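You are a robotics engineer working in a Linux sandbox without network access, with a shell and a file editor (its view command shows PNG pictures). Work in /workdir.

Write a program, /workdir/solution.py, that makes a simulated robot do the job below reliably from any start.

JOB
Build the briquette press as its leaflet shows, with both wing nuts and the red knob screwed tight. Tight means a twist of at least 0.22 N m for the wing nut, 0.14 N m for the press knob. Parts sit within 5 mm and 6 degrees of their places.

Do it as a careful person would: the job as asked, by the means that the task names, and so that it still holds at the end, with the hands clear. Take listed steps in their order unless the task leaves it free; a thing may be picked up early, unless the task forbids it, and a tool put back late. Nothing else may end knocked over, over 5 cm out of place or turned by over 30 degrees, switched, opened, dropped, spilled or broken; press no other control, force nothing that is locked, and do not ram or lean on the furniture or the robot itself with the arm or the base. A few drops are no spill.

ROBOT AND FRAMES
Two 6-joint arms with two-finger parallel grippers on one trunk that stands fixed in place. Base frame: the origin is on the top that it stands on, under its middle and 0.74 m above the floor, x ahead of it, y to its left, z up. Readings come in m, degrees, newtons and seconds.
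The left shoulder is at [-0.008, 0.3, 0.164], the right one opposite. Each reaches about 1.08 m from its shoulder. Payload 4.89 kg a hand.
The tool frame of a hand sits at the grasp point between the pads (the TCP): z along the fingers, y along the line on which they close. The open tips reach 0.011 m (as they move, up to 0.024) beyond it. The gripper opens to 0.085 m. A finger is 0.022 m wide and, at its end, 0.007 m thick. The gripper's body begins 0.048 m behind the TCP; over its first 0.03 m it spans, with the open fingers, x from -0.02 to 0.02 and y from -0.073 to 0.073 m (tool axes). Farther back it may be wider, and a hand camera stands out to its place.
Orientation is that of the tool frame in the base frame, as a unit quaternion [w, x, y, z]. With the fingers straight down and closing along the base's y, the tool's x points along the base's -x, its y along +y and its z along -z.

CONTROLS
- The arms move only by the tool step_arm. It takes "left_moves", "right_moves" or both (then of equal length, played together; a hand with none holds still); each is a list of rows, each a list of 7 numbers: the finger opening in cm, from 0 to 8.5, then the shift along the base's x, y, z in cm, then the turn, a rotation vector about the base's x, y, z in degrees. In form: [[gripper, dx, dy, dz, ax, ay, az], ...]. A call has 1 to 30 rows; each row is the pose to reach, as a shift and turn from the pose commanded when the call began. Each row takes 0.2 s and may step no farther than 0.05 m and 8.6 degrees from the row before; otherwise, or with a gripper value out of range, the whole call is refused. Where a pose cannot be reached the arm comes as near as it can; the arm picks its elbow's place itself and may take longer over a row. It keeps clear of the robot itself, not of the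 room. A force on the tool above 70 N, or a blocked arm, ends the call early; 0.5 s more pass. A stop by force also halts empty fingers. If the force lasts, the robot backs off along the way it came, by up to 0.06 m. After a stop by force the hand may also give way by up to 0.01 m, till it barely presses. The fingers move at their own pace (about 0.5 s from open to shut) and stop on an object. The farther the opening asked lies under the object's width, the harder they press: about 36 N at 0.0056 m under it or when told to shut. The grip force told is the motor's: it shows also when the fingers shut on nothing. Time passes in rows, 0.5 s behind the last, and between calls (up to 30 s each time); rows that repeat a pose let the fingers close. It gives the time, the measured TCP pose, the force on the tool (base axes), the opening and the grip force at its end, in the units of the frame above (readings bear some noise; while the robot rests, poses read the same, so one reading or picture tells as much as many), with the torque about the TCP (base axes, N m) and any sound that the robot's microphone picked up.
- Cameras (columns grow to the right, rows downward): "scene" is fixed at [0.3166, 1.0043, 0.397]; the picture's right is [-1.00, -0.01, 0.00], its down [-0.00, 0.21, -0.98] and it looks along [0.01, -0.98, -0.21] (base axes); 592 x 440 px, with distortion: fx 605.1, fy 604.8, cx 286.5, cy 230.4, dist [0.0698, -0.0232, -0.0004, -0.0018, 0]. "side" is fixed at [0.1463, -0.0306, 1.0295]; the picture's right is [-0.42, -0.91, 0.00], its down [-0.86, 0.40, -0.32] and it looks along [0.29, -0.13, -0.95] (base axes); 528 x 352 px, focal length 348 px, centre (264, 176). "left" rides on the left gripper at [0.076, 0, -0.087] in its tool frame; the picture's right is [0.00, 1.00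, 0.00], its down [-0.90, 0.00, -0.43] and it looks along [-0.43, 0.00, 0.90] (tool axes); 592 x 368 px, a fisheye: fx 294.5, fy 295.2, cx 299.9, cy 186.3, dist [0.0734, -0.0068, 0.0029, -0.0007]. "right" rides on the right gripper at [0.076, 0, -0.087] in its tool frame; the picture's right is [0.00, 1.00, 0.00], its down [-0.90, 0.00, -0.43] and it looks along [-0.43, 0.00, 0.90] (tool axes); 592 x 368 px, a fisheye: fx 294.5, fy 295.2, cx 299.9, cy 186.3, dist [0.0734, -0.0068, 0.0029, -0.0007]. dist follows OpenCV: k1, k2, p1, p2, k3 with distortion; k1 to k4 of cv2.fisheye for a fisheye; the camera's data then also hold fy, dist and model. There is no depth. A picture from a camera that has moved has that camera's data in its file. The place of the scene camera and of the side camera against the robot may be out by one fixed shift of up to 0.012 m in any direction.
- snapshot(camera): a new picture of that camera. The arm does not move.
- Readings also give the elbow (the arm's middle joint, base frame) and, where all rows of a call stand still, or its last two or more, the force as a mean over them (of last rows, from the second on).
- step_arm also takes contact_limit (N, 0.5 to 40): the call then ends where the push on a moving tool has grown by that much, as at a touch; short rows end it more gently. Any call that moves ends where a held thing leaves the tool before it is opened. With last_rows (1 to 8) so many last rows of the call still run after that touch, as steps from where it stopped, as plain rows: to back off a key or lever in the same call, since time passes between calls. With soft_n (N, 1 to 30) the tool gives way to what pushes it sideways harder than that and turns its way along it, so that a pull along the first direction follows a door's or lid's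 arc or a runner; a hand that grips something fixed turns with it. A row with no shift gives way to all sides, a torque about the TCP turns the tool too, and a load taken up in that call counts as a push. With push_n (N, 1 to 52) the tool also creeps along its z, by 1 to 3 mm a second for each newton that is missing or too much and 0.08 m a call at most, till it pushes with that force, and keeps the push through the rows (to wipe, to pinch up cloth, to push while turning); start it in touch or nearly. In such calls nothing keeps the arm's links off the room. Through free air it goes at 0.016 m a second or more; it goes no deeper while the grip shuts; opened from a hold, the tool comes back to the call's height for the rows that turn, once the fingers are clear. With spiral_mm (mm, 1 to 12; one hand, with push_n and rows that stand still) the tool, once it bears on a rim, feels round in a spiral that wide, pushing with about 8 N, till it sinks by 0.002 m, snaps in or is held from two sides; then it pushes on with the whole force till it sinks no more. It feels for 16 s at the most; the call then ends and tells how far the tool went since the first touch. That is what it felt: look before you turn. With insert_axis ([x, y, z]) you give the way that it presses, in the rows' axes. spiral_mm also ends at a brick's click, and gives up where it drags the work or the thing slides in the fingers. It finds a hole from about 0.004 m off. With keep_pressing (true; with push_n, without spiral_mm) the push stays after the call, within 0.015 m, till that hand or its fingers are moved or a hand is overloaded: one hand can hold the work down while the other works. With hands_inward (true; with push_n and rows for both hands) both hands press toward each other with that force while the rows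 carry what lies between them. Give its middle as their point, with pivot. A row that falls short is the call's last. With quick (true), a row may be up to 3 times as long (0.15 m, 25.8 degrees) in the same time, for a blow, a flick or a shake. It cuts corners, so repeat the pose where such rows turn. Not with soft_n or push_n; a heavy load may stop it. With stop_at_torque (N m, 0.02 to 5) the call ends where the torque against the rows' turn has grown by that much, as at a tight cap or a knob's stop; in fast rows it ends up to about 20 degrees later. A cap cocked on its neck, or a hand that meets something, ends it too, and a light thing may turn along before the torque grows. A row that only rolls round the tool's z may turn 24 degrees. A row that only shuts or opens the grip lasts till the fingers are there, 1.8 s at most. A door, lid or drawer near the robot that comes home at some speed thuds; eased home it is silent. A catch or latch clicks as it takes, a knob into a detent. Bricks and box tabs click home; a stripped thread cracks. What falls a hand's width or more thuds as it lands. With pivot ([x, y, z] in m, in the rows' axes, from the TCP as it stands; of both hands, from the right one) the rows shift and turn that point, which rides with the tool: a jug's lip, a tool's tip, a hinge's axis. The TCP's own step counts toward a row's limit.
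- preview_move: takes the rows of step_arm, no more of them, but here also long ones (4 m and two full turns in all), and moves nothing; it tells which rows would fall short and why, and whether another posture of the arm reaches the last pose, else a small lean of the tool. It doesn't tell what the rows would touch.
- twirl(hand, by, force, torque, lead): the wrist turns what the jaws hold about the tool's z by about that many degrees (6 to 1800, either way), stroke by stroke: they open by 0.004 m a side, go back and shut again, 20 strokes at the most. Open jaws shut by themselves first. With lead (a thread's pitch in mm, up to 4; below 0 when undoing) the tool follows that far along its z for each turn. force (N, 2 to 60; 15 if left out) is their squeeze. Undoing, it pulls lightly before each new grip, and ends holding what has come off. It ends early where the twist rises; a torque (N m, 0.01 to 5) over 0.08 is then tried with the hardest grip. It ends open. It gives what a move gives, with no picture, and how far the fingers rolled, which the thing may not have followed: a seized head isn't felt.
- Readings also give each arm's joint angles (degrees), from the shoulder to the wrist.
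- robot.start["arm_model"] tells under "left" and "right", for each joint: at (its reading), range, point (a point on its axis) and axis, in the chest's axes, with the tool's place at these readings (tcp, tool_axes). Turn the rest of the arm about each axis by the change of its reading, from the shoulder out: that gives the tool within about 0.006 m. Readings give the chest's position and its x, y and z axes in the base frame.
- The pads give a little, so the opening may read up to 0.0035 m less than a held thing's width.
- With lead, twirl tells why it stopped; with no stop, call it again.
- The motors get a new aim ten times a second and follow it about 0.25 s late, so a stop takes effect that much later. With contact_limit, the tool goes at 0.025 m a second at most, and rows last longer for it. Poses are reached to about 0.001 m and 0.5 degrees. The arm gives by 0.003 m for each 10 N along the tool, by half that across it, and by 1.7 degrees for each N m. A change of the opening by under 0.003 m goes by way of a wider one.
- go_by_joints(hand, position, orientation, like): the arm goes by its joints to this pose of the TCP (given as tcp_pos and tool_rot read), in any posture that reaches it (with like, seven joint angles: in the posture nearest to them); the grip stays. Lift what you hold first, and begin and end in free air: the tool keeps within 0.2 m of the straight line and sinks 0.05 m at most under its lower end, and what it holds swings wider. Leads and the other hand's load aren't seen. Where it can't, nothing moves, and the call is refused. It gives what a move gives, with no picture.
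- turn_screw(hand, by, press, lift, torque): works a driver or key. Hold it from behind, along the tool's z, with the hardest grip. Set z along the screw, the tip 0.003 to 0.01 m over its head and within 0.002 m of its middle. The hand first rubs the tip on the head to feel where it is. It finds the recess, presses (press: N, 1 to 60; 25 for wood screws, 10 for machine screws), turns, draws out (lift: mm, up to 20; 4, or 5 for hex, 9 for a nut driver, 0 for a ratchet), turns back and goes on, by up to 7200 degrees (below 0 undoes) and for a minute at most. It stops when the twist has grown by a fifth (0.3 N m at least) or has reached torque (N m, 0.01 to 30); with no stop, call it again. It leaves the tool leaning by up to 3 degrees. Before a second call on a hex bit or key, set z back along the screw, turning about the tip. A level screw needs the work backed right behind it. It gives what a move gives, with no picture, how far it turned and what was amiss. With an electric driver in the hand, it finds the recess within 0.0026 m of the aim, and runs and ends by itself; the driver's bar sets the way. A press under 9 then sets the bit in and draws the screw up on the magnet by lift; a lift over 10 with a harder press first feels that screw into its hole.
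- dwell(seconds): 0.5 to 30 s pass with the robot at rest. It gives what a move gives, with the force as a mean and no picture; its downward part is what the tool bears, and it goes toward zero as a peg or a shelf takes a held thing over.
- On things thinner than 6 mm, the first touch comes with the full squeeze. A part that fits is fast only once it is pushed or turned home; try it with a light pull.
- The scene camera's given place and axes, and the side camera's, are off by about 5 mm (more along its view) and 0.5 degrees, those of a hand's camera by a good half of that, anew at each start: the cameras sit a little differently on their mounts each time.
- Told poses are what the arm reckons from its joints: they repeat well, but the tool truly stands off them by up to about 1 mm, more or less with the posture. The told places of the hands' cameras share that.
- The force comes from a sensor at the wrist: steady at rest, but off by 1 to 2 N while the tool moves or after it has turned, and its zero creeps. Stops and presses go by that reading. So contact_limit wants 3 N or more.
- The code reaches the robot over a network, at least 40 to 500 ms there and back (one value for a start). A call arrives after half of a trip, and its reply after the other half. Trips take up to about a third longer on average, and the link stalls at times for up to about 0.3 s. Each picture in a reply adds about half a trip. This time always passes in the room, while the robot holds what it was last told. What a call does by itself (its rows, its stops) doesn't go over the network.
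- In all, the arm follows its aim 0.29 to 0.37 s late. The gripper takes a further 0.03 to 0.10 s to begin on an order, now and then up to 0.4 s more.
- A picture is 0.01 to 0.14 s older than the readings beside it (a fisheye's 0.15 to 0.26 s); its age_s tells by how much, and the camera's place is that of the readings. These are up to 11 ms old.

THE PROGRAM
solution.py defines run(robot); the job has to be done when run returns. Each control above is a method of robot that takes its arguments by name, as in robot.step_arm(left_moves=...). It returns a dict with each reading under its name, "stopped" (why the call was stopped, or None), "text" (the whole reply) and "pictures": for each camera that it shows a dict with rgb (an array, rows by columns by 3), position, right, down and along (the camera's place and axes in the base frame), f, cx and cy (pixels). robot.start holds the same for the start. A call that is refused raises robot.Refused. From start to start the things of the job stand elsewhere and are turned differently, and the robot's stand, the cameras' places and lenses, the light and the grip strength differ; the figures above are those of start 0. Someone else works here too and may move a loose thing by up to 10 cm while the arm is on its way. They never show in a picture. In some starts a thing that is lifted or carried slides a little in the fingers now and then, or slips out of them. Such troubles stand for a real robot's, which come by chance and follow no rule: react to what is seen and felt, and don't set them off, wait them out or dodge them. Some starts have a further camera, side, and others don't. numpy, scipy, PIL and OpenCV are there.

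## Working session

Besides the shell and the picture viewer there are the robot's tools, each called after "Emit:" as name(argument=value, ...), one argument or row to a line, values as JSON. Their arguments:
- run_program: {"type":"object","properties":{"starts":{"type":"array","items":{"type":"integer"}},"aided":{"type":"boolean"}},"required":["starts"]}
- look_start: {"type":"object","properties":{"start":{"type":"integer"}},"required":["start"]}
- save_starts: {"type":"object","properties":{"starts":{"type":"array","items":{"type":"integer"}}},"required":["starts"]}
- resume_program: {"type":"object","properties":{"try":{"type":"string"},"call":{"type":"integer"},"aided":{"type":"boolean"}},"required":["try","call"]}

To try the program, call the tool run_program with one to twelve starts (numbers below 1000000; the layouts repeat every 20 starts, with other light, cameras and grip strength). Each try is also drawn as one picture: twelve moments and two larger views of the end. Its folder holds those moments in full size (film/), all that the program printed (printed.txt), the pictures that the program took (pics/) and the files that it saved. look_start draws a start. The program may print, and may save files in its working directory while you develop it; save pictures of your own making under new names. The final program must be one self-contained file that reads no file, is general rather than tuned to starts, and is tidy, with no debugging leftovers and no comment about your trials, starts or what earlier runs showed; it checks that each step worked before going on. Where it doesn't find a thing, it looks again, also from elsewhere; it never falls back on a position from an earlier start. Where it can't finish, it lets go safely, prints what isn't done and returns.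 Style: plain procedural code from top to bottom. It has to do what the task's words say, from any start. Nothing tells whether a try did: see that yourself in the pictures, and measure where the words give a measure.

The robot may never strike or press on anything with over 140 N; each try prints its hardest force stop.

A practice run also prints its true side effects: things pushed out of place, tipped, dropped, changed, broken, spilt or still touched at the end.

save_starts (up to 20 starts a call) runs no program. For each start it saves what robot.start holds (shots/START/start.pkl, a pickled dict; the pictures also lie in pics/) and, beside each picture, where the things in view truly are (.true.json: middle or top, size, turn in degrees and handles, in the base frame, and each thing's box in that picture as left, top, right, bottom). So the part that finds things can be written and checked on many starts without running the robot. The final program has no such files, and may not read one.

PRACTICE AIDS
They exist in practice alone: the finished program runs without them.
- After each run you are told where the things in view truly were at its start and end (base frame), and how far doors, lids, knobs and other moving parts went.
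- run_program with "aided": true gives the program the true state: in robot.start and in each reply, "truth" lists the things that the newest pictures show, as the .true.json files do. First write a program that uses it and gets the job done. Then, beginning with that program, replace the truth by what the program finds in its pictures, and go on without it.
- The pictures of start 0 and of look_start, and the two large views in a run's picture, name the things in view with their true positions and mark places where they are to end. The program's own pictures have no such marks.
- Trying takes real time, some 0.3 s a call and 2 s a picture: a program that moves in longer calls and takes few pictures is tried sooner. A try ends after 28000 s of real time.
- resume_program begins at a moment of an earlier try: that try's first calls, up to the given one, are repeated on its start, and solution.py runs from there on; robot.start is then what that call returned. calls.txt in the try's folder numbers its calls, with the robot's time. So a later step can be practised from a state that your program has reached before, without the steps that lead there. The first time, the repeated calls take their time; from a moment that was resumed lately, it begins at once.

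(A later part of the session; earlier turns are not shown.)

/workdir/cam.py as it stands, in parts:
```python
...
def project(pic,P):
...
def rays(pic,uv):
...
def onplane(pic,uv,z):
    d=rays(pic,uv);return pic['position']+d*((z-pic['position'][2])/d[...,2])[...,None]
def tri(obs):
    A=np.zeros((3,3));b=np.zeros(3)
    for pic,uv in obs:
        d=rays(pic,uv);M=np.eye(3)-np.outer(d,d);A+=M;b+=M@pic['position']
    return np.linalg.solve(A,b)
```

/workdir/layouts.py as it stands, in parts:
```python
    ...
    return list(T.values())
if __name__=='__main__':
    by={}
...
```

Emit:
run_program(
  starts=[0],
  aided=true,
)

```text
start 0: the program ran to its end; ended at 147 s after 99 calls; force stops 0; side effects: none; picture: runs/004_start0/film.png
truly, at the start (base frame, m): press base middle [0.405, -0.131, 0.054], turned -90.0 degrees; core pin middle [0.507, 0.168, 0.055], turned -93.0 degrees; ejector disc middle [0.251, 0.037, 0.008], turned -78.0 degrees; press pipe middle [0.328, 0.132, 0.038], turned -63.0 degrees; hollow plunger middle [0.493, -0.259, 0.056], turned -88.0 degrees; core pin middle [0.505, 0.124, 0.055], turned -93.0 degrees; ejector disc middle [0.144, 0.063, 0.008], turned -102.0 degrees; press pipe middle [0.4, 0.058, 0.038], turned -68.0 degrees; hollow plunger middle [0.42, -0.437, 0.056], turned -113.0 degrees; core pin middle [0.502, 0.08, 0.055], turned -93.0 degrees; ejector disc middle [0.329, 0.065, 0.008], turned -103.0 degrees; press pipe middle [0.432, 0.147, 0.038], turned -81.0 degrees; hollow plunger middle [0.493, -0.389, 0.056], turned -72.0 degrees; guide plate middle [0.231, -0.164, 0.017], turned -111.0 degrees; press bar middle [0.524, -0.069, 0.016], turned -100.0 degrees; wing nut middle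 [0.372, -0.325, 0.013], turned -32.0 degrees
truly, at the end (base frame, m): press base middle [0.405, -0.131, 0.054], turned -90.0 degrees; core pin middle [0.507, 0.168, 0.055], turned -93.0 degrees; ejector disc middle [0.251, 0.037, 0.008], turned -78.0 degrees; press pipe middle [0.328, 0.132, 0.038], turned -63.0 degrees; hollow plunger middle [0.493, -0.259, 0.056], turned -88.0 degrees; core pin middle [0.505, 0.124, 0.055], turned -93.0 degrees; ejector disc middle [0.144, 0.063, 0.008], turned -102.0 degrees; press pipe middle [0.4, 0.058, 0.038], turned -68.0 degrees; hollow plunger middle [0.42, -0.437, 0.056], turned -113.0 degrees; core pin middle [0.502, 0.08, 0.055], turned -93.0 degrees; ejector disc middle [0.329, 0.065, 0.008], turned -103.0 degrees; press pipe middle [0.432, 0.147, 0.038], turned -81.0 degrees; hollow plunger middle [0.493, -0.389, 0.056], turned -72.0 degrees; guide plate middle [0.231, -0.164, 0.017], turned -111.0 degrees; press bar middle [0.524, -0.069, 0.016], turned -100.0 degrees; wing nut middle [0.372, -0.325, 0.013], turned -32.0 degrees
.0002 -0.0001] [18.4, 10.5, 0.0, 104.3, 114.8, 90.0, 18.3]
left pins [0.5082 0.1014 0.1762] [ 0.0001 -0.     -0.0004] [21.4, 10.6, 0.0, 104.0, 114.5, 90.2, -48.5]
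left pins [0.4911 0.1135 0.178 ] [0.0001 0.0005 0.0007] [29.7, 8.9, 0.0, 109.1, 121.6, 109.8, 79.0]
left plate [ 0.2676 -0.1     0.15  ] [-0.0004 -0.0004 -0.0005] [54.4, 13.4, 0.0, 104.9, 118.4, 89.9, 54.6]
left plate [ 0.256  -0.1165  0.15  ] [-0.0001  0.      0.    ] [56.5, 14.8, 0.0, 102.9, 117.6, 90.3, -13.7]
left plate [ 0.2312 -0.1224  0.15  ] [ 0.0018  0.0006 -0.0004] [66.3, 20.0, 0.0, 95.9, 108.0, 107.9, 111.2]
right base [ 0.377  -0.131   0.3194] [-0.0003 -0.0005 -0.0001] [23.9, -11.6, 0.0, 104.4, 93.0, 89.8, 23.9]
right base [ 0.416  -0.131   0.1745] [ 0.0007  0.0003 -0.0001] [22.0, -1.7, 0.0, 117.7, 115.9, 89.9, 22.0]
right base [ 0.4725 -0.131   0.2113] [-0.0004 -0.0006  0.0001] [16.8, 11.6, 0.0, 94.4, 86.9, 84.6, 15.8]
right base [ 0.4036 -0.1324  0.2228] [0.0005 0.0003 0.0007] [22.5, -5.9, 0.0, 113.9, 107.7, 90.0, -22.3]
right base [ 0.405  -0.133   0.2228] [-0.0002  0.0002 -0.0003] [22.3, -6.0, 0.0, 114.2, 108.3, 89.8, -67.9]
right base [ 0.405 -0.249  0.185] [ 0.0002 -0.0004 -0.0001] [-17.4, -18.4, 0.0, 133.0, 102.6, 56.8, -111.0]
right base [ 0.4113 -0.1385  0.2518] [0.0001 0.0004 0.    ] [21.4, -7.1, 0.0, 110.8, 104.0, 89.9, -108.6]
right base [ 0.4036 -0.1296  0.2228] [-0.0005 -0.0002 -0.0003] [22.9, -6.0, 0.0, 114.2, 108.4, 90.1, 67.7]
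right base [ 0.405  -0.129   0.2228] [ 0.0001 -0.0005 -0.0002] [22.9, -5.7, 0.0, 114.0, 108.5, 90.0, 113.0]
right nut [ 0.3876 -0.37    0.15  ] [-0.0002  0.0002  0.0002] [-15.1, -20.7, 0.0, 136.3, 115.5, 90.1, -15.1]
right nut [ 0.3643 -0.3856  0.15  ] [0.0003 0.0007 0.0007] [-32.9, -30.2, 0.0, 141.2, 107.4, 75.4, -103.2]
right nut [ 0.3439 -0.2984  0.15  ] [-0.0002 -0.0001 -0.0007] [24.0, -14.0, 0.0, 138.8, 121.9, 124.9, 94.8]
right plunger [ 0.514  -0.3     0.1862] [ 0.     -0.0007  0.0003] [-1.9, -1.1, 0.0, 115.3, 114.3, 90.0, -1.7]
right plunger [ 0.4885 -0.304   0.1888] [0.0003 0.0001 0.    ] [-11.1, -9.1, 0.0, 124.1, 117.6, 75.1, -80.8]
right plunger [ 0.4759 -0.2612  0.1808] [-0.0003 -0.0001 -0.0001] [21.4, 2.0, 0.0, 120.0, 121.3, 124.8, 91.5]
right bar [ 0.5176 -0.07    0.15  ] [0. 0. 0.] [24.1, 15.6, 0.0, 101.9, 117.1, 90.2, 24.4]
right bar [ 0.4943 -0.0856  0.15  ] [-0.0004  0.0005 -0.0001] [18.2, 7.2, 0.0, 116.7, 133.5, 78.4, -51.1]
right bar [0.4739 0.0016 0.15  ] [ 0.0001 -0.0005  0.0003] [44.8, 27.4, 0.0, 87.6, 99.0, 121.6, 119.2]
```

```bash
cd /workdir && cat > ba.py <<'E'
import pickle,cv2,numpy as np,sys
from scipy.optimize import least_squares
from scipy.spatial.transform import Rotation as Rot
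from cam import *
np.set_printoptions(suppress=True,precision=4,linewidth=200)
S=pickle.load(open('runs/004_start0/shots.pkl','rb'))
sift=cv2.SIFT_create(contrastThreshold=.01)
for h in('left','right'):
    V=[r for t,c,r in S if c==h and t!='grip']
    P=[r['pictures'][h] for r in V]
    mounts=[]
    for r,p in zip(V,P):
        q=r['state'][h+'_tool_rot'];R=Rot.from_quat([*q[1:],q[0]]).as_matrix();t=np.array(r['state'][h+'_tcp_pos'])
        mounts.append(np.r_[R.T@(p['position']-t)*1000,R.T@p['right'],R.T@p['along']])
    print(np.mean(mounts,0));print(np.std(mounts,0))
    F=[]
    for p in P:
        g=cv2.cvtColor(p['rgb'],cv2.COLOR_RGB2GRAY);m=np.full(g.shape,255,np.uint8);m[230:,:210]=0;m[230:,385:]=0
        k,d=sift.detectAndCompute(g,m);F.append((np.array([x.pt for x in k])-.25,d))
    M=[]
    bf=cv2.BFMatcher()
    for i in range(len(P)):
        for j in range(i):
            if np.linalg.norm(P[i]['position']-P[j]['position'])<.04: continue
            mm=[a for a,b in bf.knnMatch(F[i][1],F[j][1],k=2) if a.distance<.7*b.distance]
            if len(mm)>10: M.append((i,j,F[i][0][[a.queryIdx for a in mm]],F[j][0][[a.trainIdx for a in mm]]))
    def corr(p,x,e=None):
        R=np.array([p['right'],p['down'],p['along']]).T;q=dict(p)
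        d=x[:6]+(0 if e is None else e)
        q['position']=p['position']+R@d[:3]/1000;R=R@Rot.from_rotvec(d[3:6],degrees=True).as_matrix()
        q['right'],q['down'],q['along']=R.T
        if len(x)>6: q['f']=p['f']+x[6];q['fy']=p['fy']+x[7];q['cx']=p['cx']+x[8];q['cy']=p['cy']+x[9];q['dist']=p['dist']+np.array([x[10]/100,0,0,0])
        return q
    def res(x):
        Q=[corr(p,x) for p in P];out=[]
        for i,j,a,b in M:
            da,db=rays(Q[i],a),rays(Q[j],b);t=Q[i]['position']-Q[j]['position']
            na=np.cross(t,da);nb=np.cross(t,db)
            out.append((na*db).sum(1)/np.sqrt((na**2).sum(1)+(nb**2).sum(1))*295)
        return np.concatenate(out)
    for n in (6,11):
        s=least_squares(res,np.zeros(n),loss='cauchy',f_scale=1.);s=least_squares(res,s.x,loss='cauchy',f_scale=.3)
        print(h,s.x,np.median(abs(res(np.zeros(n)))),np.median(abs(s.fun)),len(s.fun))
E
python3 ba.py; python3 -c "
import pickle,cv2,numpy as np
S=pickle.load(open('runs/004_start0/shots.pkl','rb'))
print([(i,t) for i,(t,c,r) in enumerate(S)])
ims=[r['pictures'][c]['rgb'][::-1,::-1,::-1] for t,c,r in S]
sel=[1,12,13,15,16,19,22,24,25,37,38,39,40,42,43,46,23,26]
L=[ims[i] for i in sel]
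cv2.imwrite('v/a.png',np.vstack([np.hstack(L[j:j+3]) for j in range(0,18,3)]))
"
```

```text
[ 76.2431   0.0338 -86.5463  -0.0011   1.       0.0011  -0.4297  -0.0015   0.9029]
[0.146  0.2237 0.1913 0.0008 0.     0.0012 0.0014 0.0011 0.0006]
left [-0.9814 -1.6299  0.752  -0.1282  0.1562  0.3062] 1.1581333353547714 0.7490347587428459 8536
left [-1.3265 -1.9364  1.1606  0.0474 -0.1172  0.2965 -0.2728 -0.3416 -1.7427 -1.1751 -0.0414] 1.1581333353547714 0.744375883665229 8536
[ 76.6612  -0.3224 -86.524   -0.0011   1.       0.0007  -0.4296  -0.0011   0.903 ]
[0.3941 0.5122 0.1947 0.0008 0.     0.0016 0.001  0.0014 0.0005]
right [ 2.759  -1.2874  1.8447  0.117   0.2334  0.1119] 4.076379914948902 0.9612454549724575 5482
right [ 2.6251 -1.9146  2.2394  0.3468  0.0178  0.1436 -0.0157 -0.0135 -1.216  -1.6975 -0.1423] 4.076379914948902 0.968967260554525 5482
[(0, 'base'), (1, 'base'), (2, 'base'), (3, 'base'), (4, 'base'), (5, 'base'), (6, 'base'), (7, 'base'), (8, 'base'), (9, 'base'), (10, 'base'), (11, 'base'), (12, 'base'), (13, 'pipes'), (14, 'pipes'), (15, 'pipes'), (16, 'pins'), (17, 'pins'), (18, 'pins'), (19, 'plate'), (20, 'plate'), (21, 'plate'), (22, 'grip'), (23, 'grip'), (24, 'grip'), (25, 'grip'), (26, 'grip'), (27, 'grip'), (28, 'base'), (29, 'base'), (30, 'base'), (31, 'base'), (32, 'base'), (33, 'base'), (34, 'base'), (35, 'base'), (36, 'base'), (37, 'nut'), (38, 'nut'), (39, 'nut'), (40, 'plunger'), (41, 'plunger'), (42, 'plunger'), (43, 'bar'), (44, 'bar'), (45, 'bar'), (46, 'nutclose')]
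```

View /workdir/v/a.png

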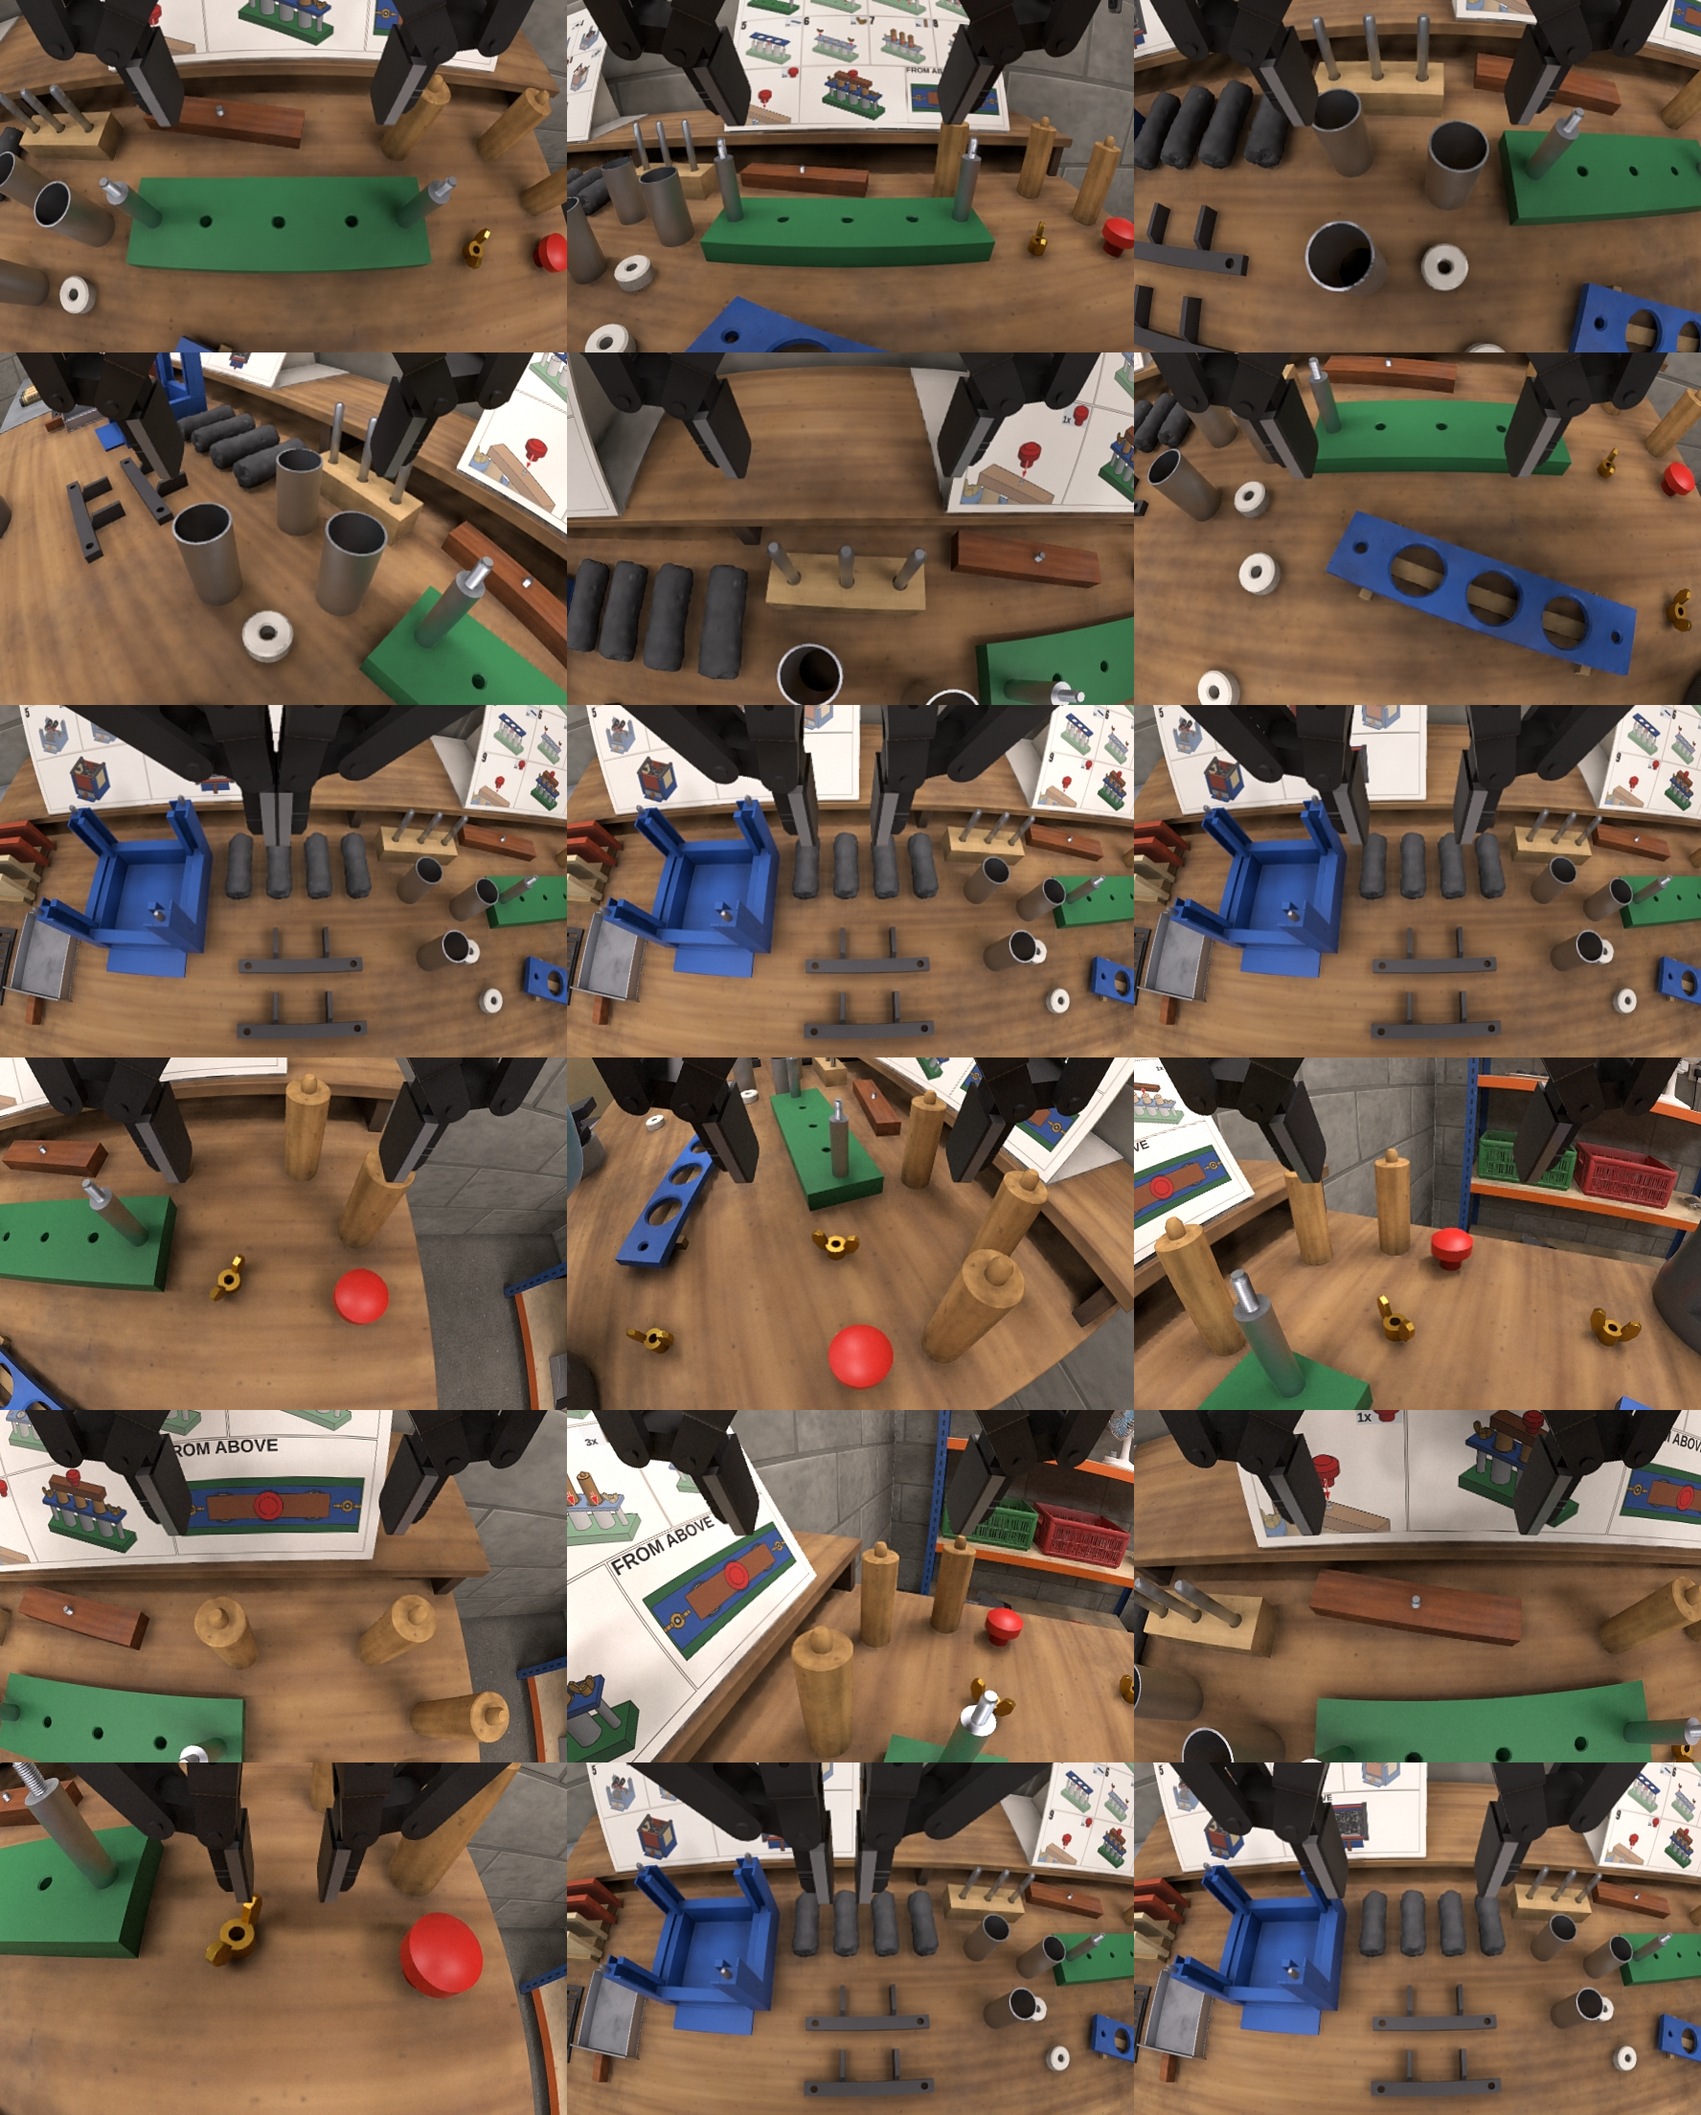

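```bash
cd /workdir && cat > meas.py <<'E'
import pickle,cv2,numpy as np,sys
from scipy.spatial.transform import Rotation as Rot
from cam import *
np.set_printoptions(suppress=True,precision=2,linewidth=200)
S=pickle.load(open('runs/004_start0/shots.pkl','rb'))
X=dict(bx=405,by=-131,ba=-90,bL=135,bW=42,bH=24,pitch=62,bh=6,post=112,pr=8,pz=88,sr=4,
 gx=231,gy=-164,ga=-111,gL=132,gW=29,gZ=22,gR=21.5,gr=6,
 dR=17.5,dr=6,dZ=16,tR=20.5,tr=18.7,tZ=75,uR=17,uZ=100,nR=5,
 rx=524,ry=-69,ra=-100,rL=88,rW=18,rH=22,du=0,dv=0)
for n,l in dict(d=[(251,37),(144,63),(329,65)],t=[(328,132),(400,58),(432,147)],u=[(493,-259),(420,-437),(493,-389)],n=[(507,168),(505,124),(502,80)]).items():
    for i,(x,y) in enumerate(l): X[f'{n}{i}x']=x;X[f'{n}{i}y']=y
for h in('left','right'):
    for k,v in enumerate([-1,-1.6,.75,-.13,.16,.3] if h=='left' else [2.7,-1.3,1.8,.12,.23,.11]): X[f'{h}{k}']=v
X0=dict(X)
def circ(c,r,n=24):
    a=np.arange(n)*2*np.pi/n;return np.array(c)+r*np.c_[np.cos(a),np.sin(a),0*a],np.c_[-np.sin(a),np.cos(a),0*a]
def seg(a,b,n):
    a=np.array(a,float);b=np.array(b,float);t=(np.arange(n)[:,None]+1)/(n+1);return a+(b-a)*t,np.tile((b-a)/np.linalg.norm(b-a),(n,1))
def sides(c,r,z0,z1,eye,n=8):
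    d=eye[:2]-c;D=np.linalg.norm(d);a0=np.arctan2(d[1],d[0]);w=np.arccos(min(r/D,1))
    return [seg([*(c+r*np.array([np.cos(a),np.sin(a)])),z0],[*(c+r*np.array([np.cos(a),np.sin(a)])),z1],n) for a in(a0-w,a0+w)]
def rect(c,a,L,W,z):
    u=np.array([np.cos(np.radians(a)),np.sin(np.radians(a))]);v=np.array([-u[1],u[0]])
    C=[[*(c+s*L*u+t*W*v),z] for s,t in((1,1),(1,-1),(-1,-1),(-1,1))]
    return [seg(C[i],C[(i+1)%4],(10,30)[i%2]) for i in range(4)],u
def model(X,eye):
    E=[];g=lambda n:np.array([X[n+'x'],X[n+'y']],float)
    e,u=rect(g('b'),X['ba'],X['bL'],X['bW'],X['bH']);E+=e
    for k in(-1,0,1):E.append(circ([*(g('b')+u*k*X['pitch']),X['bH']],X['bh'],12))
    for k in(-1,1):
        c=g('b')+u*k*X['post'];E+=sides(c,X['pr'],X['bH'],X['pz'],eye)+sides(c,X['sr'],X['pz']+8,108,eye,3);E.append(circ([*c,X['pz']],X['pr'],12))
    e,u=rect(g('g'),X['ga'],X['gL'],X['gW'],X['gZ']);E+=e
    for k in(-1,0,1):E.append(circ([*(g('g')+u*k*X['pitch']),X['gZ']],X['gR']))
    for k in(-1,1):E.append(circ([*(g('g')+u*k*X['post']),X['gZ']],X['gr'],12))
    e,u=rect(g('r'),X['ra'],X['rL'],X['rW'],X['rH']);E+=e
    for i in range(3):
        E+=[circ([*g(f'd{i}'),X['dZ']],X['dR']),circ([*g(f'd{i}'),X['dZ']],X['dr'],12),circ([*g(f't{i}'),X['tZ']],X['tR']),circ([*g(f't{i}'),X['tZ']],X['tr'])]
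        E+=sides(g(f't{i}'),X['tR'],0,75,eye)+sides(g(f'u{i}'),X['uR'],0,100,eye)+sides(g(f'n{i}'),X['nR'],40,100,eye)+[circ([*g(f'u{i}'),X['uZ']],X['uR'])]
    return np.vstack([e[0] for e in E])/1000,np.vstack([e[1] for e in E])
def corr(p,d,X):
    R=np.array([p['right'],p['down'],p['along']]).T;q=dict(p);d=np.array(d)
    q['position']=p['position']+R@d[:3]/1000;R=R@Rot.from_rotvec(d[3:6],degrees=True).as_matrix()
    q['right'],q['down'],q['along']=R.T;q['cx']=p['cx']+X['du'];q['cy']=p['cy']+X['dv'];return q
V=[(i,c,r['pictures'][c]) for i,(t,c,r) in enumerate(S) if t not in('grip','nutclose')]
PV=np.zeros((len(V),6))
def camera(k,X,e=0): i,h,p=V[k];return corr(p,np.array([X[f'{h}{j}'] for j in range(6)])+PV[k]+e,X)
def measure(k,reach):
    q=camera(k,X);P,T=model(X,q['position']*1000);uv=project(q,P);t=project(q,P+T*1e-4)-uv;t/=np.linalg.norm(t,axis=1,keepdims=True);n=np.c_[-t[:,1],t[:,0]]
    s=np.arange(-reach-1,reach+1.01,.25);img=q['rgb'].astype(np.float32)
    pr=sum(cv2.remap(img,(uv[:,None]+n[:,None]*s[:,None]+t[:,None]*o).astype(np.float32),None,cv2.INTER_CUBIC) for o in(-1,0,1))/3
    g=np.linalg.norm(pr[:,4:]-pr[:,:-4],axis=2);s=s[2:-2];pk=np.zeros_like(g);pk[:,1:-1]=g[:,1:-1]*((g[:,1:-1]>g[:,2:])&(g[:,1:-1]>=g[:,:-2]))
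    j=np.clip((pk*np.exp(-(s/reach)**2)).argmax(1),1,len(s)-2);r=np.arange(len(j));a,b,c=g[r,j-1],g[r,j],g[r,j+1]
    off=s[j]+.25*np.clip(.5*(a-c)/(a-2*b+c-1e-9),-.5,.5)
    ok=(pk[r,j]>6)&(uv[:,0]>5)&(uv[:,0]<587)&(uv[:,1]>5)&(uv[:,1]<363)&~((uv[:,1]>230)&(abs(uv[:,0]-300)>90))
    return uv+n*off[:,None],n,ok
names=list(X)
for it,(reach,free) in enumerate([(5,0),(4,0),(3,0),(2,0),(2,0),(1.5,0),(1.5,1),(1.2,1),(1.2,1)]):
    N=len(names)+6*len(V);H=np.zeros((N,N));G=np.zeros(N);allr=[]
    for k in range(len(V)):
        m,n,ok=measure(k,reach)
        def res(X,e=0):
            q=camera(k,X,e);return ((project(q,model(X,q['position']*1000)[0])-m)*n).sum(1)[ok]
        r=res(X);J=np.zeros((len(r),N))
        for a,nm in enumerate(names): J[:,a]=(res({**X,nm:X[nm]+.01})-r)/.01
        for a in range(6): J[:,len(names)+6*k+a]=(res(X,np.eye(6)[a]*.01)-r)/.01
        w=1/(1+(r/(reach/4))**2);H+=J.T@(J*w[:,None]);G+=J.T@(w*r);allr.append(r)
    pw=np.r_[np.full(len(names),1e-3),np.tile([2,2,2,50,50,50],len(V))*(1 if free else 1e7)]
    G[len(names):]+=pw[len(names):]*PV.ravel()
    d=-np.linalg.solve(H+np.diag(pw),G)
    for a,nm in enumerate(names):X[nm]+=d[a]
    PV+=d[len(names):].reshape(-1,6)
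    print(it,np.median(abs(np.concatenate(allr))))
    if it in(5,8): print({k:round(float(v),2) for k,v in X.items()})
print(PV.std(0));print(PV[:22])
pickle.dump((X,{V[k][0]:camera(k,X) for k in range(len(V))}),open('meas.pkl','wb'))
E
time python3 meas.py
```

```text
0 0.7560285213403367
1 0.4485261030495117
2 0.4054286442697053
3 0.3925785869359863
4 0.38585279136895506
5 0.3763195201754589
{'bx': 404.85, 'by': -131.16, 'ba': -90.22, 'bL': 135.19, 'bW': 42.03, 'bH': 24.14, 'pitch': 63.64, 'bh': 5.39, 'post': 113.91, 'pr': 8.88, 'pz': 89.52, 'sr': 3.59, 'gx': 230.59, 'gy': -164.26, 'ga': -111.61, 'gL': 132.36, 'gW': 29.28, 'gZ': 21.7, 'gR': 21.83, 'gr': 5.14, 'dR': 18.05, 'dr': 5.51, 'dZ': 14.23, 'tR': 19.42, 'tr': 18.61, 'tZ': 74.96, 'uR': 17.08, 'uZ': 99.86, 'nR': 4.92, 'rx': 523.47, 'ry': -69.85, 'ra': -100.09, 'rL': 88.13, 'rW': 18.11, 'rH': 22.26, 'du': -0.86, 'dv': -0.17, 'd0x': 250.65, 'd0y': 36.32, 'd1x': 143.7, 'd1y': 63.23, 'd2x': 328.98, 'd2y': 64.87, 't0x': 327.79, 't0y': 131.5, 't1x': 400.05, 't1y': 57.78, 't2x': 432.69, 't2y': 146.8, 'u0x': 492.08, 'u0y': -259.91, 'u1x': 419.59, 'u1y': -437.74, 'u2x': 492.24, 'u2y': -389.79, 'n0x': 507.86, 'n0y': 167.5, 'n1x': 505.34, 'n1y': 123.37, 'n2x': 502.69, 'n2y': 79.2, 'left0': -1.21, 'left1': -1.83, 'left2': 0.52, 'left3': -0.09, 'left4': 0.02, 'left5': 0.33, 'right0': 2.8, 'right1': -0.65, 'right2': 1.49, 'right3': 0.14, 'right4': 0.03, 'right5': 0.19}
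6 0.37456924468277436
7 0.27224017381667964
8 0.24278817772865452
{'bx': 404.95, 'by': -130.95, 'ba': -90.2, 'bL': 135.15, 'bW': 42.08, 'bH': 24.37, 'pitch': 63.72, 'bh': 5.41, 'post': 113.98, 'pr': 8.95, 'pz': 89.8, 'sr': 3.8, 'gx': 230.67, 'gy': -163.99, 'ga': -111.59, 'gL': 132.38, 'gW': 29.25, 'gZ': 21.76, 'gR': 21.63, 'gr': 4.97, 'dR': 18.05, 'dr': 5.51, 'dZ': 14.72, 'tR': 18.94, 'tr': 18.59, 'tZ': 75.6, 'uR': 17.16, 'uZ': 99.96, 'nR': 4.92, 'rx': 523.62, 'ry': -69.57, 'ra': -100.11, 'rL': 88.14, 'rW': 18.1, 'rH': 22.56, 'du': -1.27, 'dv': -0.33, 'd0x': 250.76, 'd0y': 36.46, 'd1x': 143.84, 'd1y': 63.3, 'd2x': 329.0, 'd2y': 65.0, 't0x': 327.9, 't0y': 131.43, 't1x': 399.95, 't1y': 57.91, 't2x': 432.57, 't2y': 146.71, 'u0x': 492.31, 'u0y': -259.65, 'u1x': 419.86, 'u1y': -437.69, 'u2x': 492.48, 'u2y': -389.68, 'n0x': 507.59, 'n0y': 167.27, 'n1x': 505.17, 'n1y': 123.33, 'n2x': 502.65, 'n2y': 79.36, 'left0': -1.2, 'left1': -1.64, 'left2': 0.35, 'left3': -0.06, 'left4': -0.04, 'left5': 0.33, 'right0': 2.88, 'right1': -0.39, 'right2': 1.15, 'right3': 0.2, 'right4': -0.02, 'right5': 0.16}
[0.27 0.18 0.16 0.04 0.04 0.03]
[[-0.25  0.01 -0.21  0.02  0.05  0.04]
 [-0.19 -0.26  0.08  0.01  0.01  0.02]
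 [-0.18 -0.25  0.   -0.02  0.05  0.01]
 [-0.21 -0.21 -0.08 -0.    0.02  0.02]
 [-0.26  0.05 -0.13  0.06 -0.   -0.02]
 [-0.1   0.13  0.24  0.02 -0.04 -0.03]
 [-0.31  0.15  0.35  0.    0.02 -0.03]
 [-0.07  0.53  0.17  0.07 -0.06 -0.04]
 [ 0.02  0.03 -0.4   0.03 -0.   -0.  ]
 [ 0.3  -0.09 -0.08  0.   -0.01 -0.02]
 [ 0.2  -0.18  0.14 -0.08  0.01 -0.02]
 [ 0.6  -0.32  0.13 -0.09 -0.03 -0.04]
 [ 0.23 -0.1  -0.23 -0.07  0.01  0.04]
 [ 0.09 -0.18 -0.   -0.   -0.05  0.03]
 [ 0.09  0.26  0.1   0.04 -0.02  0.01]
 [-0.01  0.1  -0.18 -0.05  0.03  0.01]
 [-0.12  0.08  0.06  0.03 -0.    0.01]
 [-0.14  0.23  0.08  0.03 -0.    0.  ]
 [ 0.12 -0.06 -0.06 -0.01  0.    0.01]
 [ 0.02  0.04 -0.04  0.02  0.08  0.04]
 [-0.3  -0.02 -0.11  0.04 -0.05 -0.02]
 [ 0.47  0.08  0.18 -0.05  0.01 -0.04]]
real	1m17.403s
user	1m52.441s
sys	0m0.254s
```

```bash
cd /workdir && cat > zoom.py <<'E'
import pickle,cv2,numpy as np
from cam import *
X,C=pickle.load(open('meas.pkl','rb'))
def zoom(q,c,half=30,px=480,circles=()):
    c=np.array(c)/1000;d=c-q['position'];D=np.linalg.norm(d);d/=D;r=np.cross(d,[0,0,1]);r/=np.linalg.norm(r);dn=np.cross(d,r)
    s=(np.arange(px)-px/2)*half*2/px/1000
    im=cv2.remap(q['rgb'][:,:,::-1],project(q,c+s[None,:,None]*r+s[:,None,None]*dn).astype(np.float32),None,cv2.INTER_LANCZOS4)
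    im=(255*(im/255.)**.75).astype(np.uint8)
    for R,z in circles:
        a=np.linspace(0,2*np.pi,40);P=np.c_[c[0]+R/1000*np.cos(a),c[1]+R/1000*np.sin(a),a*0+z/1000]-q['position']
        for x,y in np.c_[P@r,P@dn]/(P@d)[:,None]*D*1000*px/2/half+px/2: cv2.circle(im,(int(round(x)),int(round(y))),1,(255,255,0),-1)
    cv2.putText(im,'el %.0f  %.1f px/mm'%(np.degrees(np.arcsin(-d[2])),px/2/half),(5,15),0,.5,(255,255,255));cv2.drawMarker(im,(px//2,px//2),(0,255,0),0,8)
    return im
if __name__=='__main__':
    obs=[]
    for i in (37,38,39,42):
        im=C[i]['rgb'].astype(int);m=((im[...,0]>2.2*im[...,1])&(im[...,0]>150)).astype(np.uint8);n,l,st,ce=cv2.connectedComponentsWithStats(m);obs.append((C[i],ce[1+st[1:,4].argmax()]))
    k=tri(obs)*1000;print(k)
    T=[zoom(C[39],k,circles=[(20,18),(20,28),(11,0)]),zoom(C[42],k),zoom(C[38],k,circles=[(20,28)]),zoom(C[12],k),
     zoom(C[38],[372,-325,13]),zoom(C[39],[372,-325,13]),zoom(C[37],[372,-325,13]),zoom(C[33],[372,-325,13]),
     zoom(C[39],[404.5,-245,100],20,circles=[(9,90),(4,108)]),zoom(C[42],[492.3,-259.6,100],24,circles=[(17,100),(6,100)]),zoom(C[18],[502.6,79.4,100],15,circles=[(5,100)]),zoom(C[15],[329,65,16],24,circles=[(18,14),(18,0)]),
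     zoom(C[45],[523.6,-69.6,22],15,circles=[(3,22),(3,31)]),zoom(C[15],[328,131.4,75],26,circles=[(20.5,75)]),zoom(C[21],[230.7-42,-164-106,22],30),zoom(C[18],[505,123.3,30],80)]
    cv2.imwrite('v/a.png',np.vstack([np.hstack(T[j:j+4]) for j in range(0,16,4)]))
E
python3 zoom.py
```

```text
[ 313.44916474 -419.72476928  100.02394923]
```

View /workdir/v/a.png

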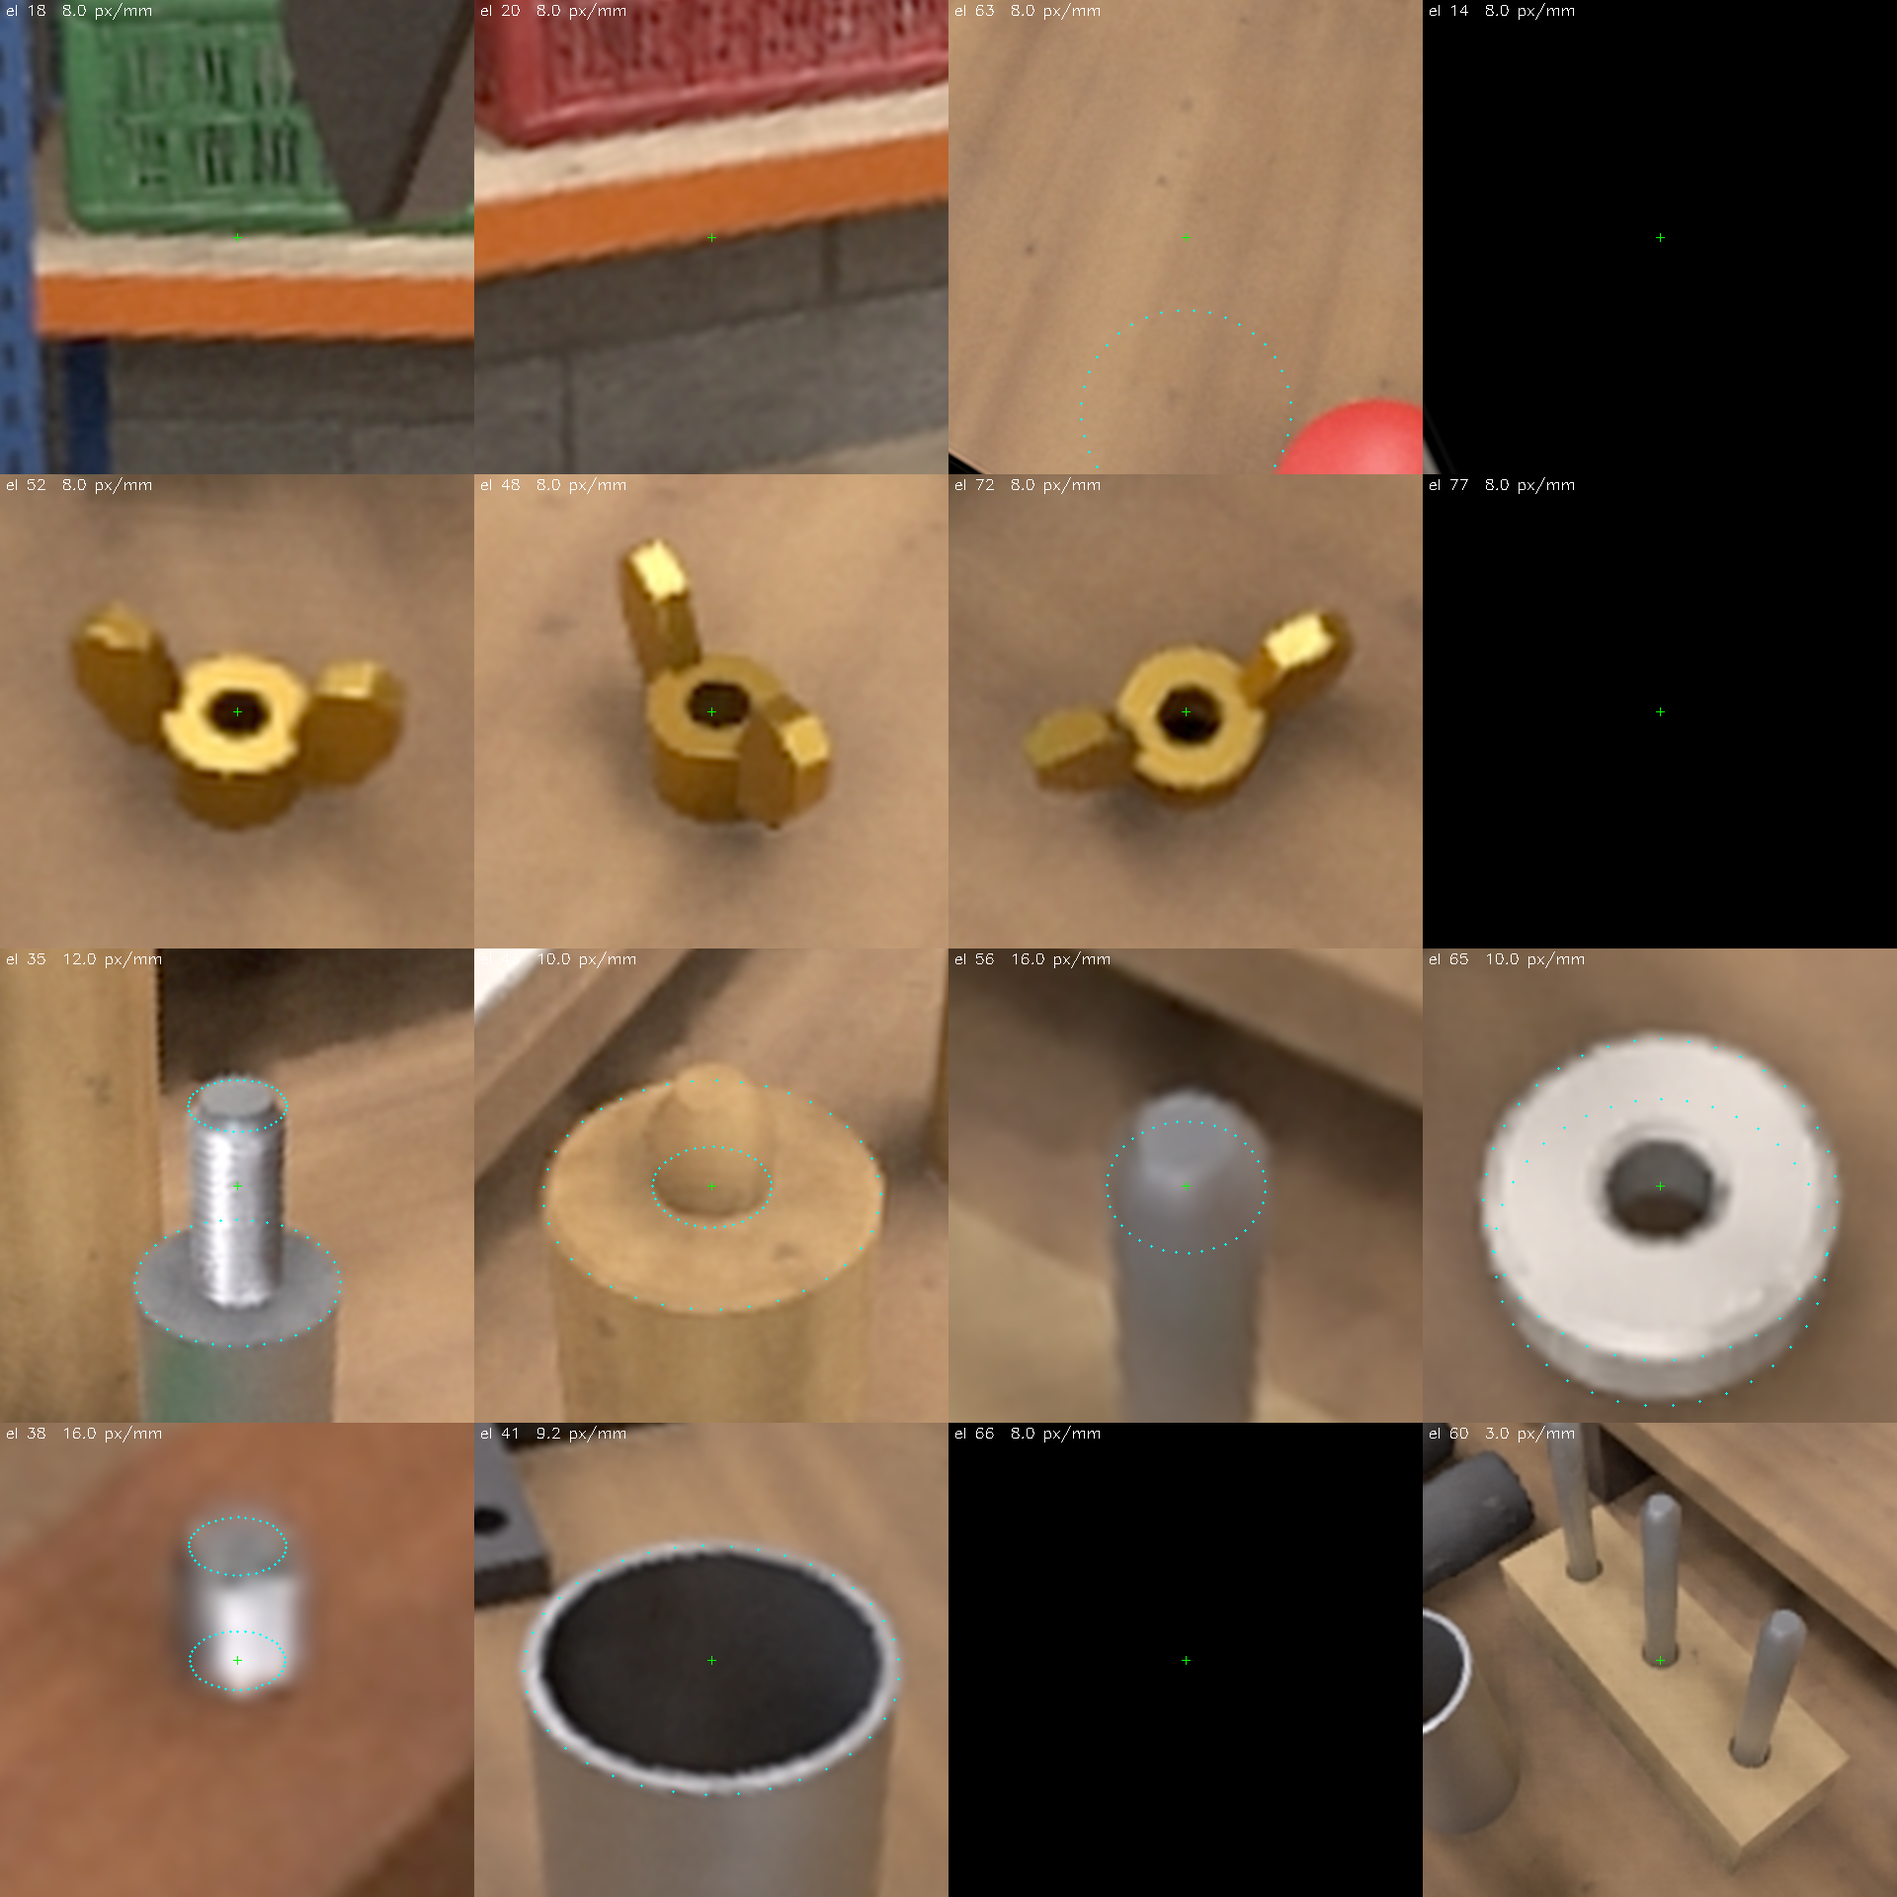

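```bash
cd /workdir && cat > z2.py <<'E'
from zoom import *
obs=[]
for i in (37,38):
    im=C[i]['rgb'].astype(int);m=((im[...,0]>1.9*im[...,1])&(im[...,0]>150)).astype(np.uint8);n,l,st,ce=cv2.connectedComponentsWithStats(m);obs.append((C[i],ce[1+st[1:,4].argmax()]))
k=tri(obs)*1000;print(k);k[2]=18
cs=[(20,20),(20,26),(12,0)]
T=[zoom(C[39],k,circles=cs),zoom(C[42],k,circles=cs),zoom(C[38],k,circles=cs)]
def ortho(q,c,z,half,px=480):
    s=(np.arange(px)-px/2)*half*2/px
    P=np.stack(np.broadcast_arrays(c[0]-s[:,None],c[1]-s[None,:],z),-1)/1000
    im=cv2.remap(q['rgb'][:,:,::-1],project(q,P).astype(np.float32),None,cv2.INTER_CUBIC)
    for x in range(-1000,1000,20):
        for y in range(-1000,1000,20):
            cv2.circle(im,(int(px/2+(c[1]-y)*px/2/half),int(px/2+(c[0]-x)*px/2/half)),2 if x%100==0 and y%100==0 else 0,(255,255,0),-1)
    return im
T+=[ortho(C[16],(500,120),30,80)//2+ortho(C[18],(500,120),30,80)//2,ortho(C[19],(230,-160),12,150),ortho(C[0],(560,0),60,160)//2+ortho(C[16],(560,0),60,160)//2]
cv2.imwrite('v/a.png',np.vstack([np.hstack(T[j:j+3]) for j in (0,3)]))
f=lambda x,y:(591-(x*1776/1734)%592,367-(y*1776/1734)%368)
print('leaflet corner',tri([(C[16],f(968,521)),(C[12],f(739,133)),(C[43],f(1283,1576)),(C[15],f(464,477))]))
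print('leaflet corner R',tri([(C[40],f(380,1582)),(C[12],f(1029,135)),(C[42],f(832,1606))]))
print('shelf corner',tri([(C[40],f(499,1583)),(C[12],f(1092,141))]))
print('rack corner',tri([(C[16],f(943,601)),(C[13],f(1472,91)),(C[43],f(1283,1660))]))
for i,uv in ((16,(700,523)),(16,(900,530)),(16,(700,536)),(43,(1440,1593))):print(onplane(C[i],f(*uv),.07))
for uv in((735,580),(735,688),(757,600)):print('briq',onplane(C[16],f(*uv),.02))
E
python3 z2.py
```

```text
[ 353.65967039 -429.57600358   28.59052514]
leaflet corner [0.54632974 0.04418062 0.07619477]
leaflet corner R [ 0.55684752 -0.37868491  0.07271234]
shelf corner [ 0.56717287 -0.51517364  0.06402012]
rack corner [0.49688005 0.05723479 0.02759199]
[0.55101707 0.25740093 0.07      ]
[0.54284539 0.09488199 0.07      ]
[0.53910311 0.25422935 0.07      ]
[ 0.53397185 -0.06753584  0.07      ]
briq [0.51823312 0.24033712 0.02      ]
briq [0.42368025 0.2295214  0.02      ]
briq [0.50038248 0.21632792 0.02      ]
```

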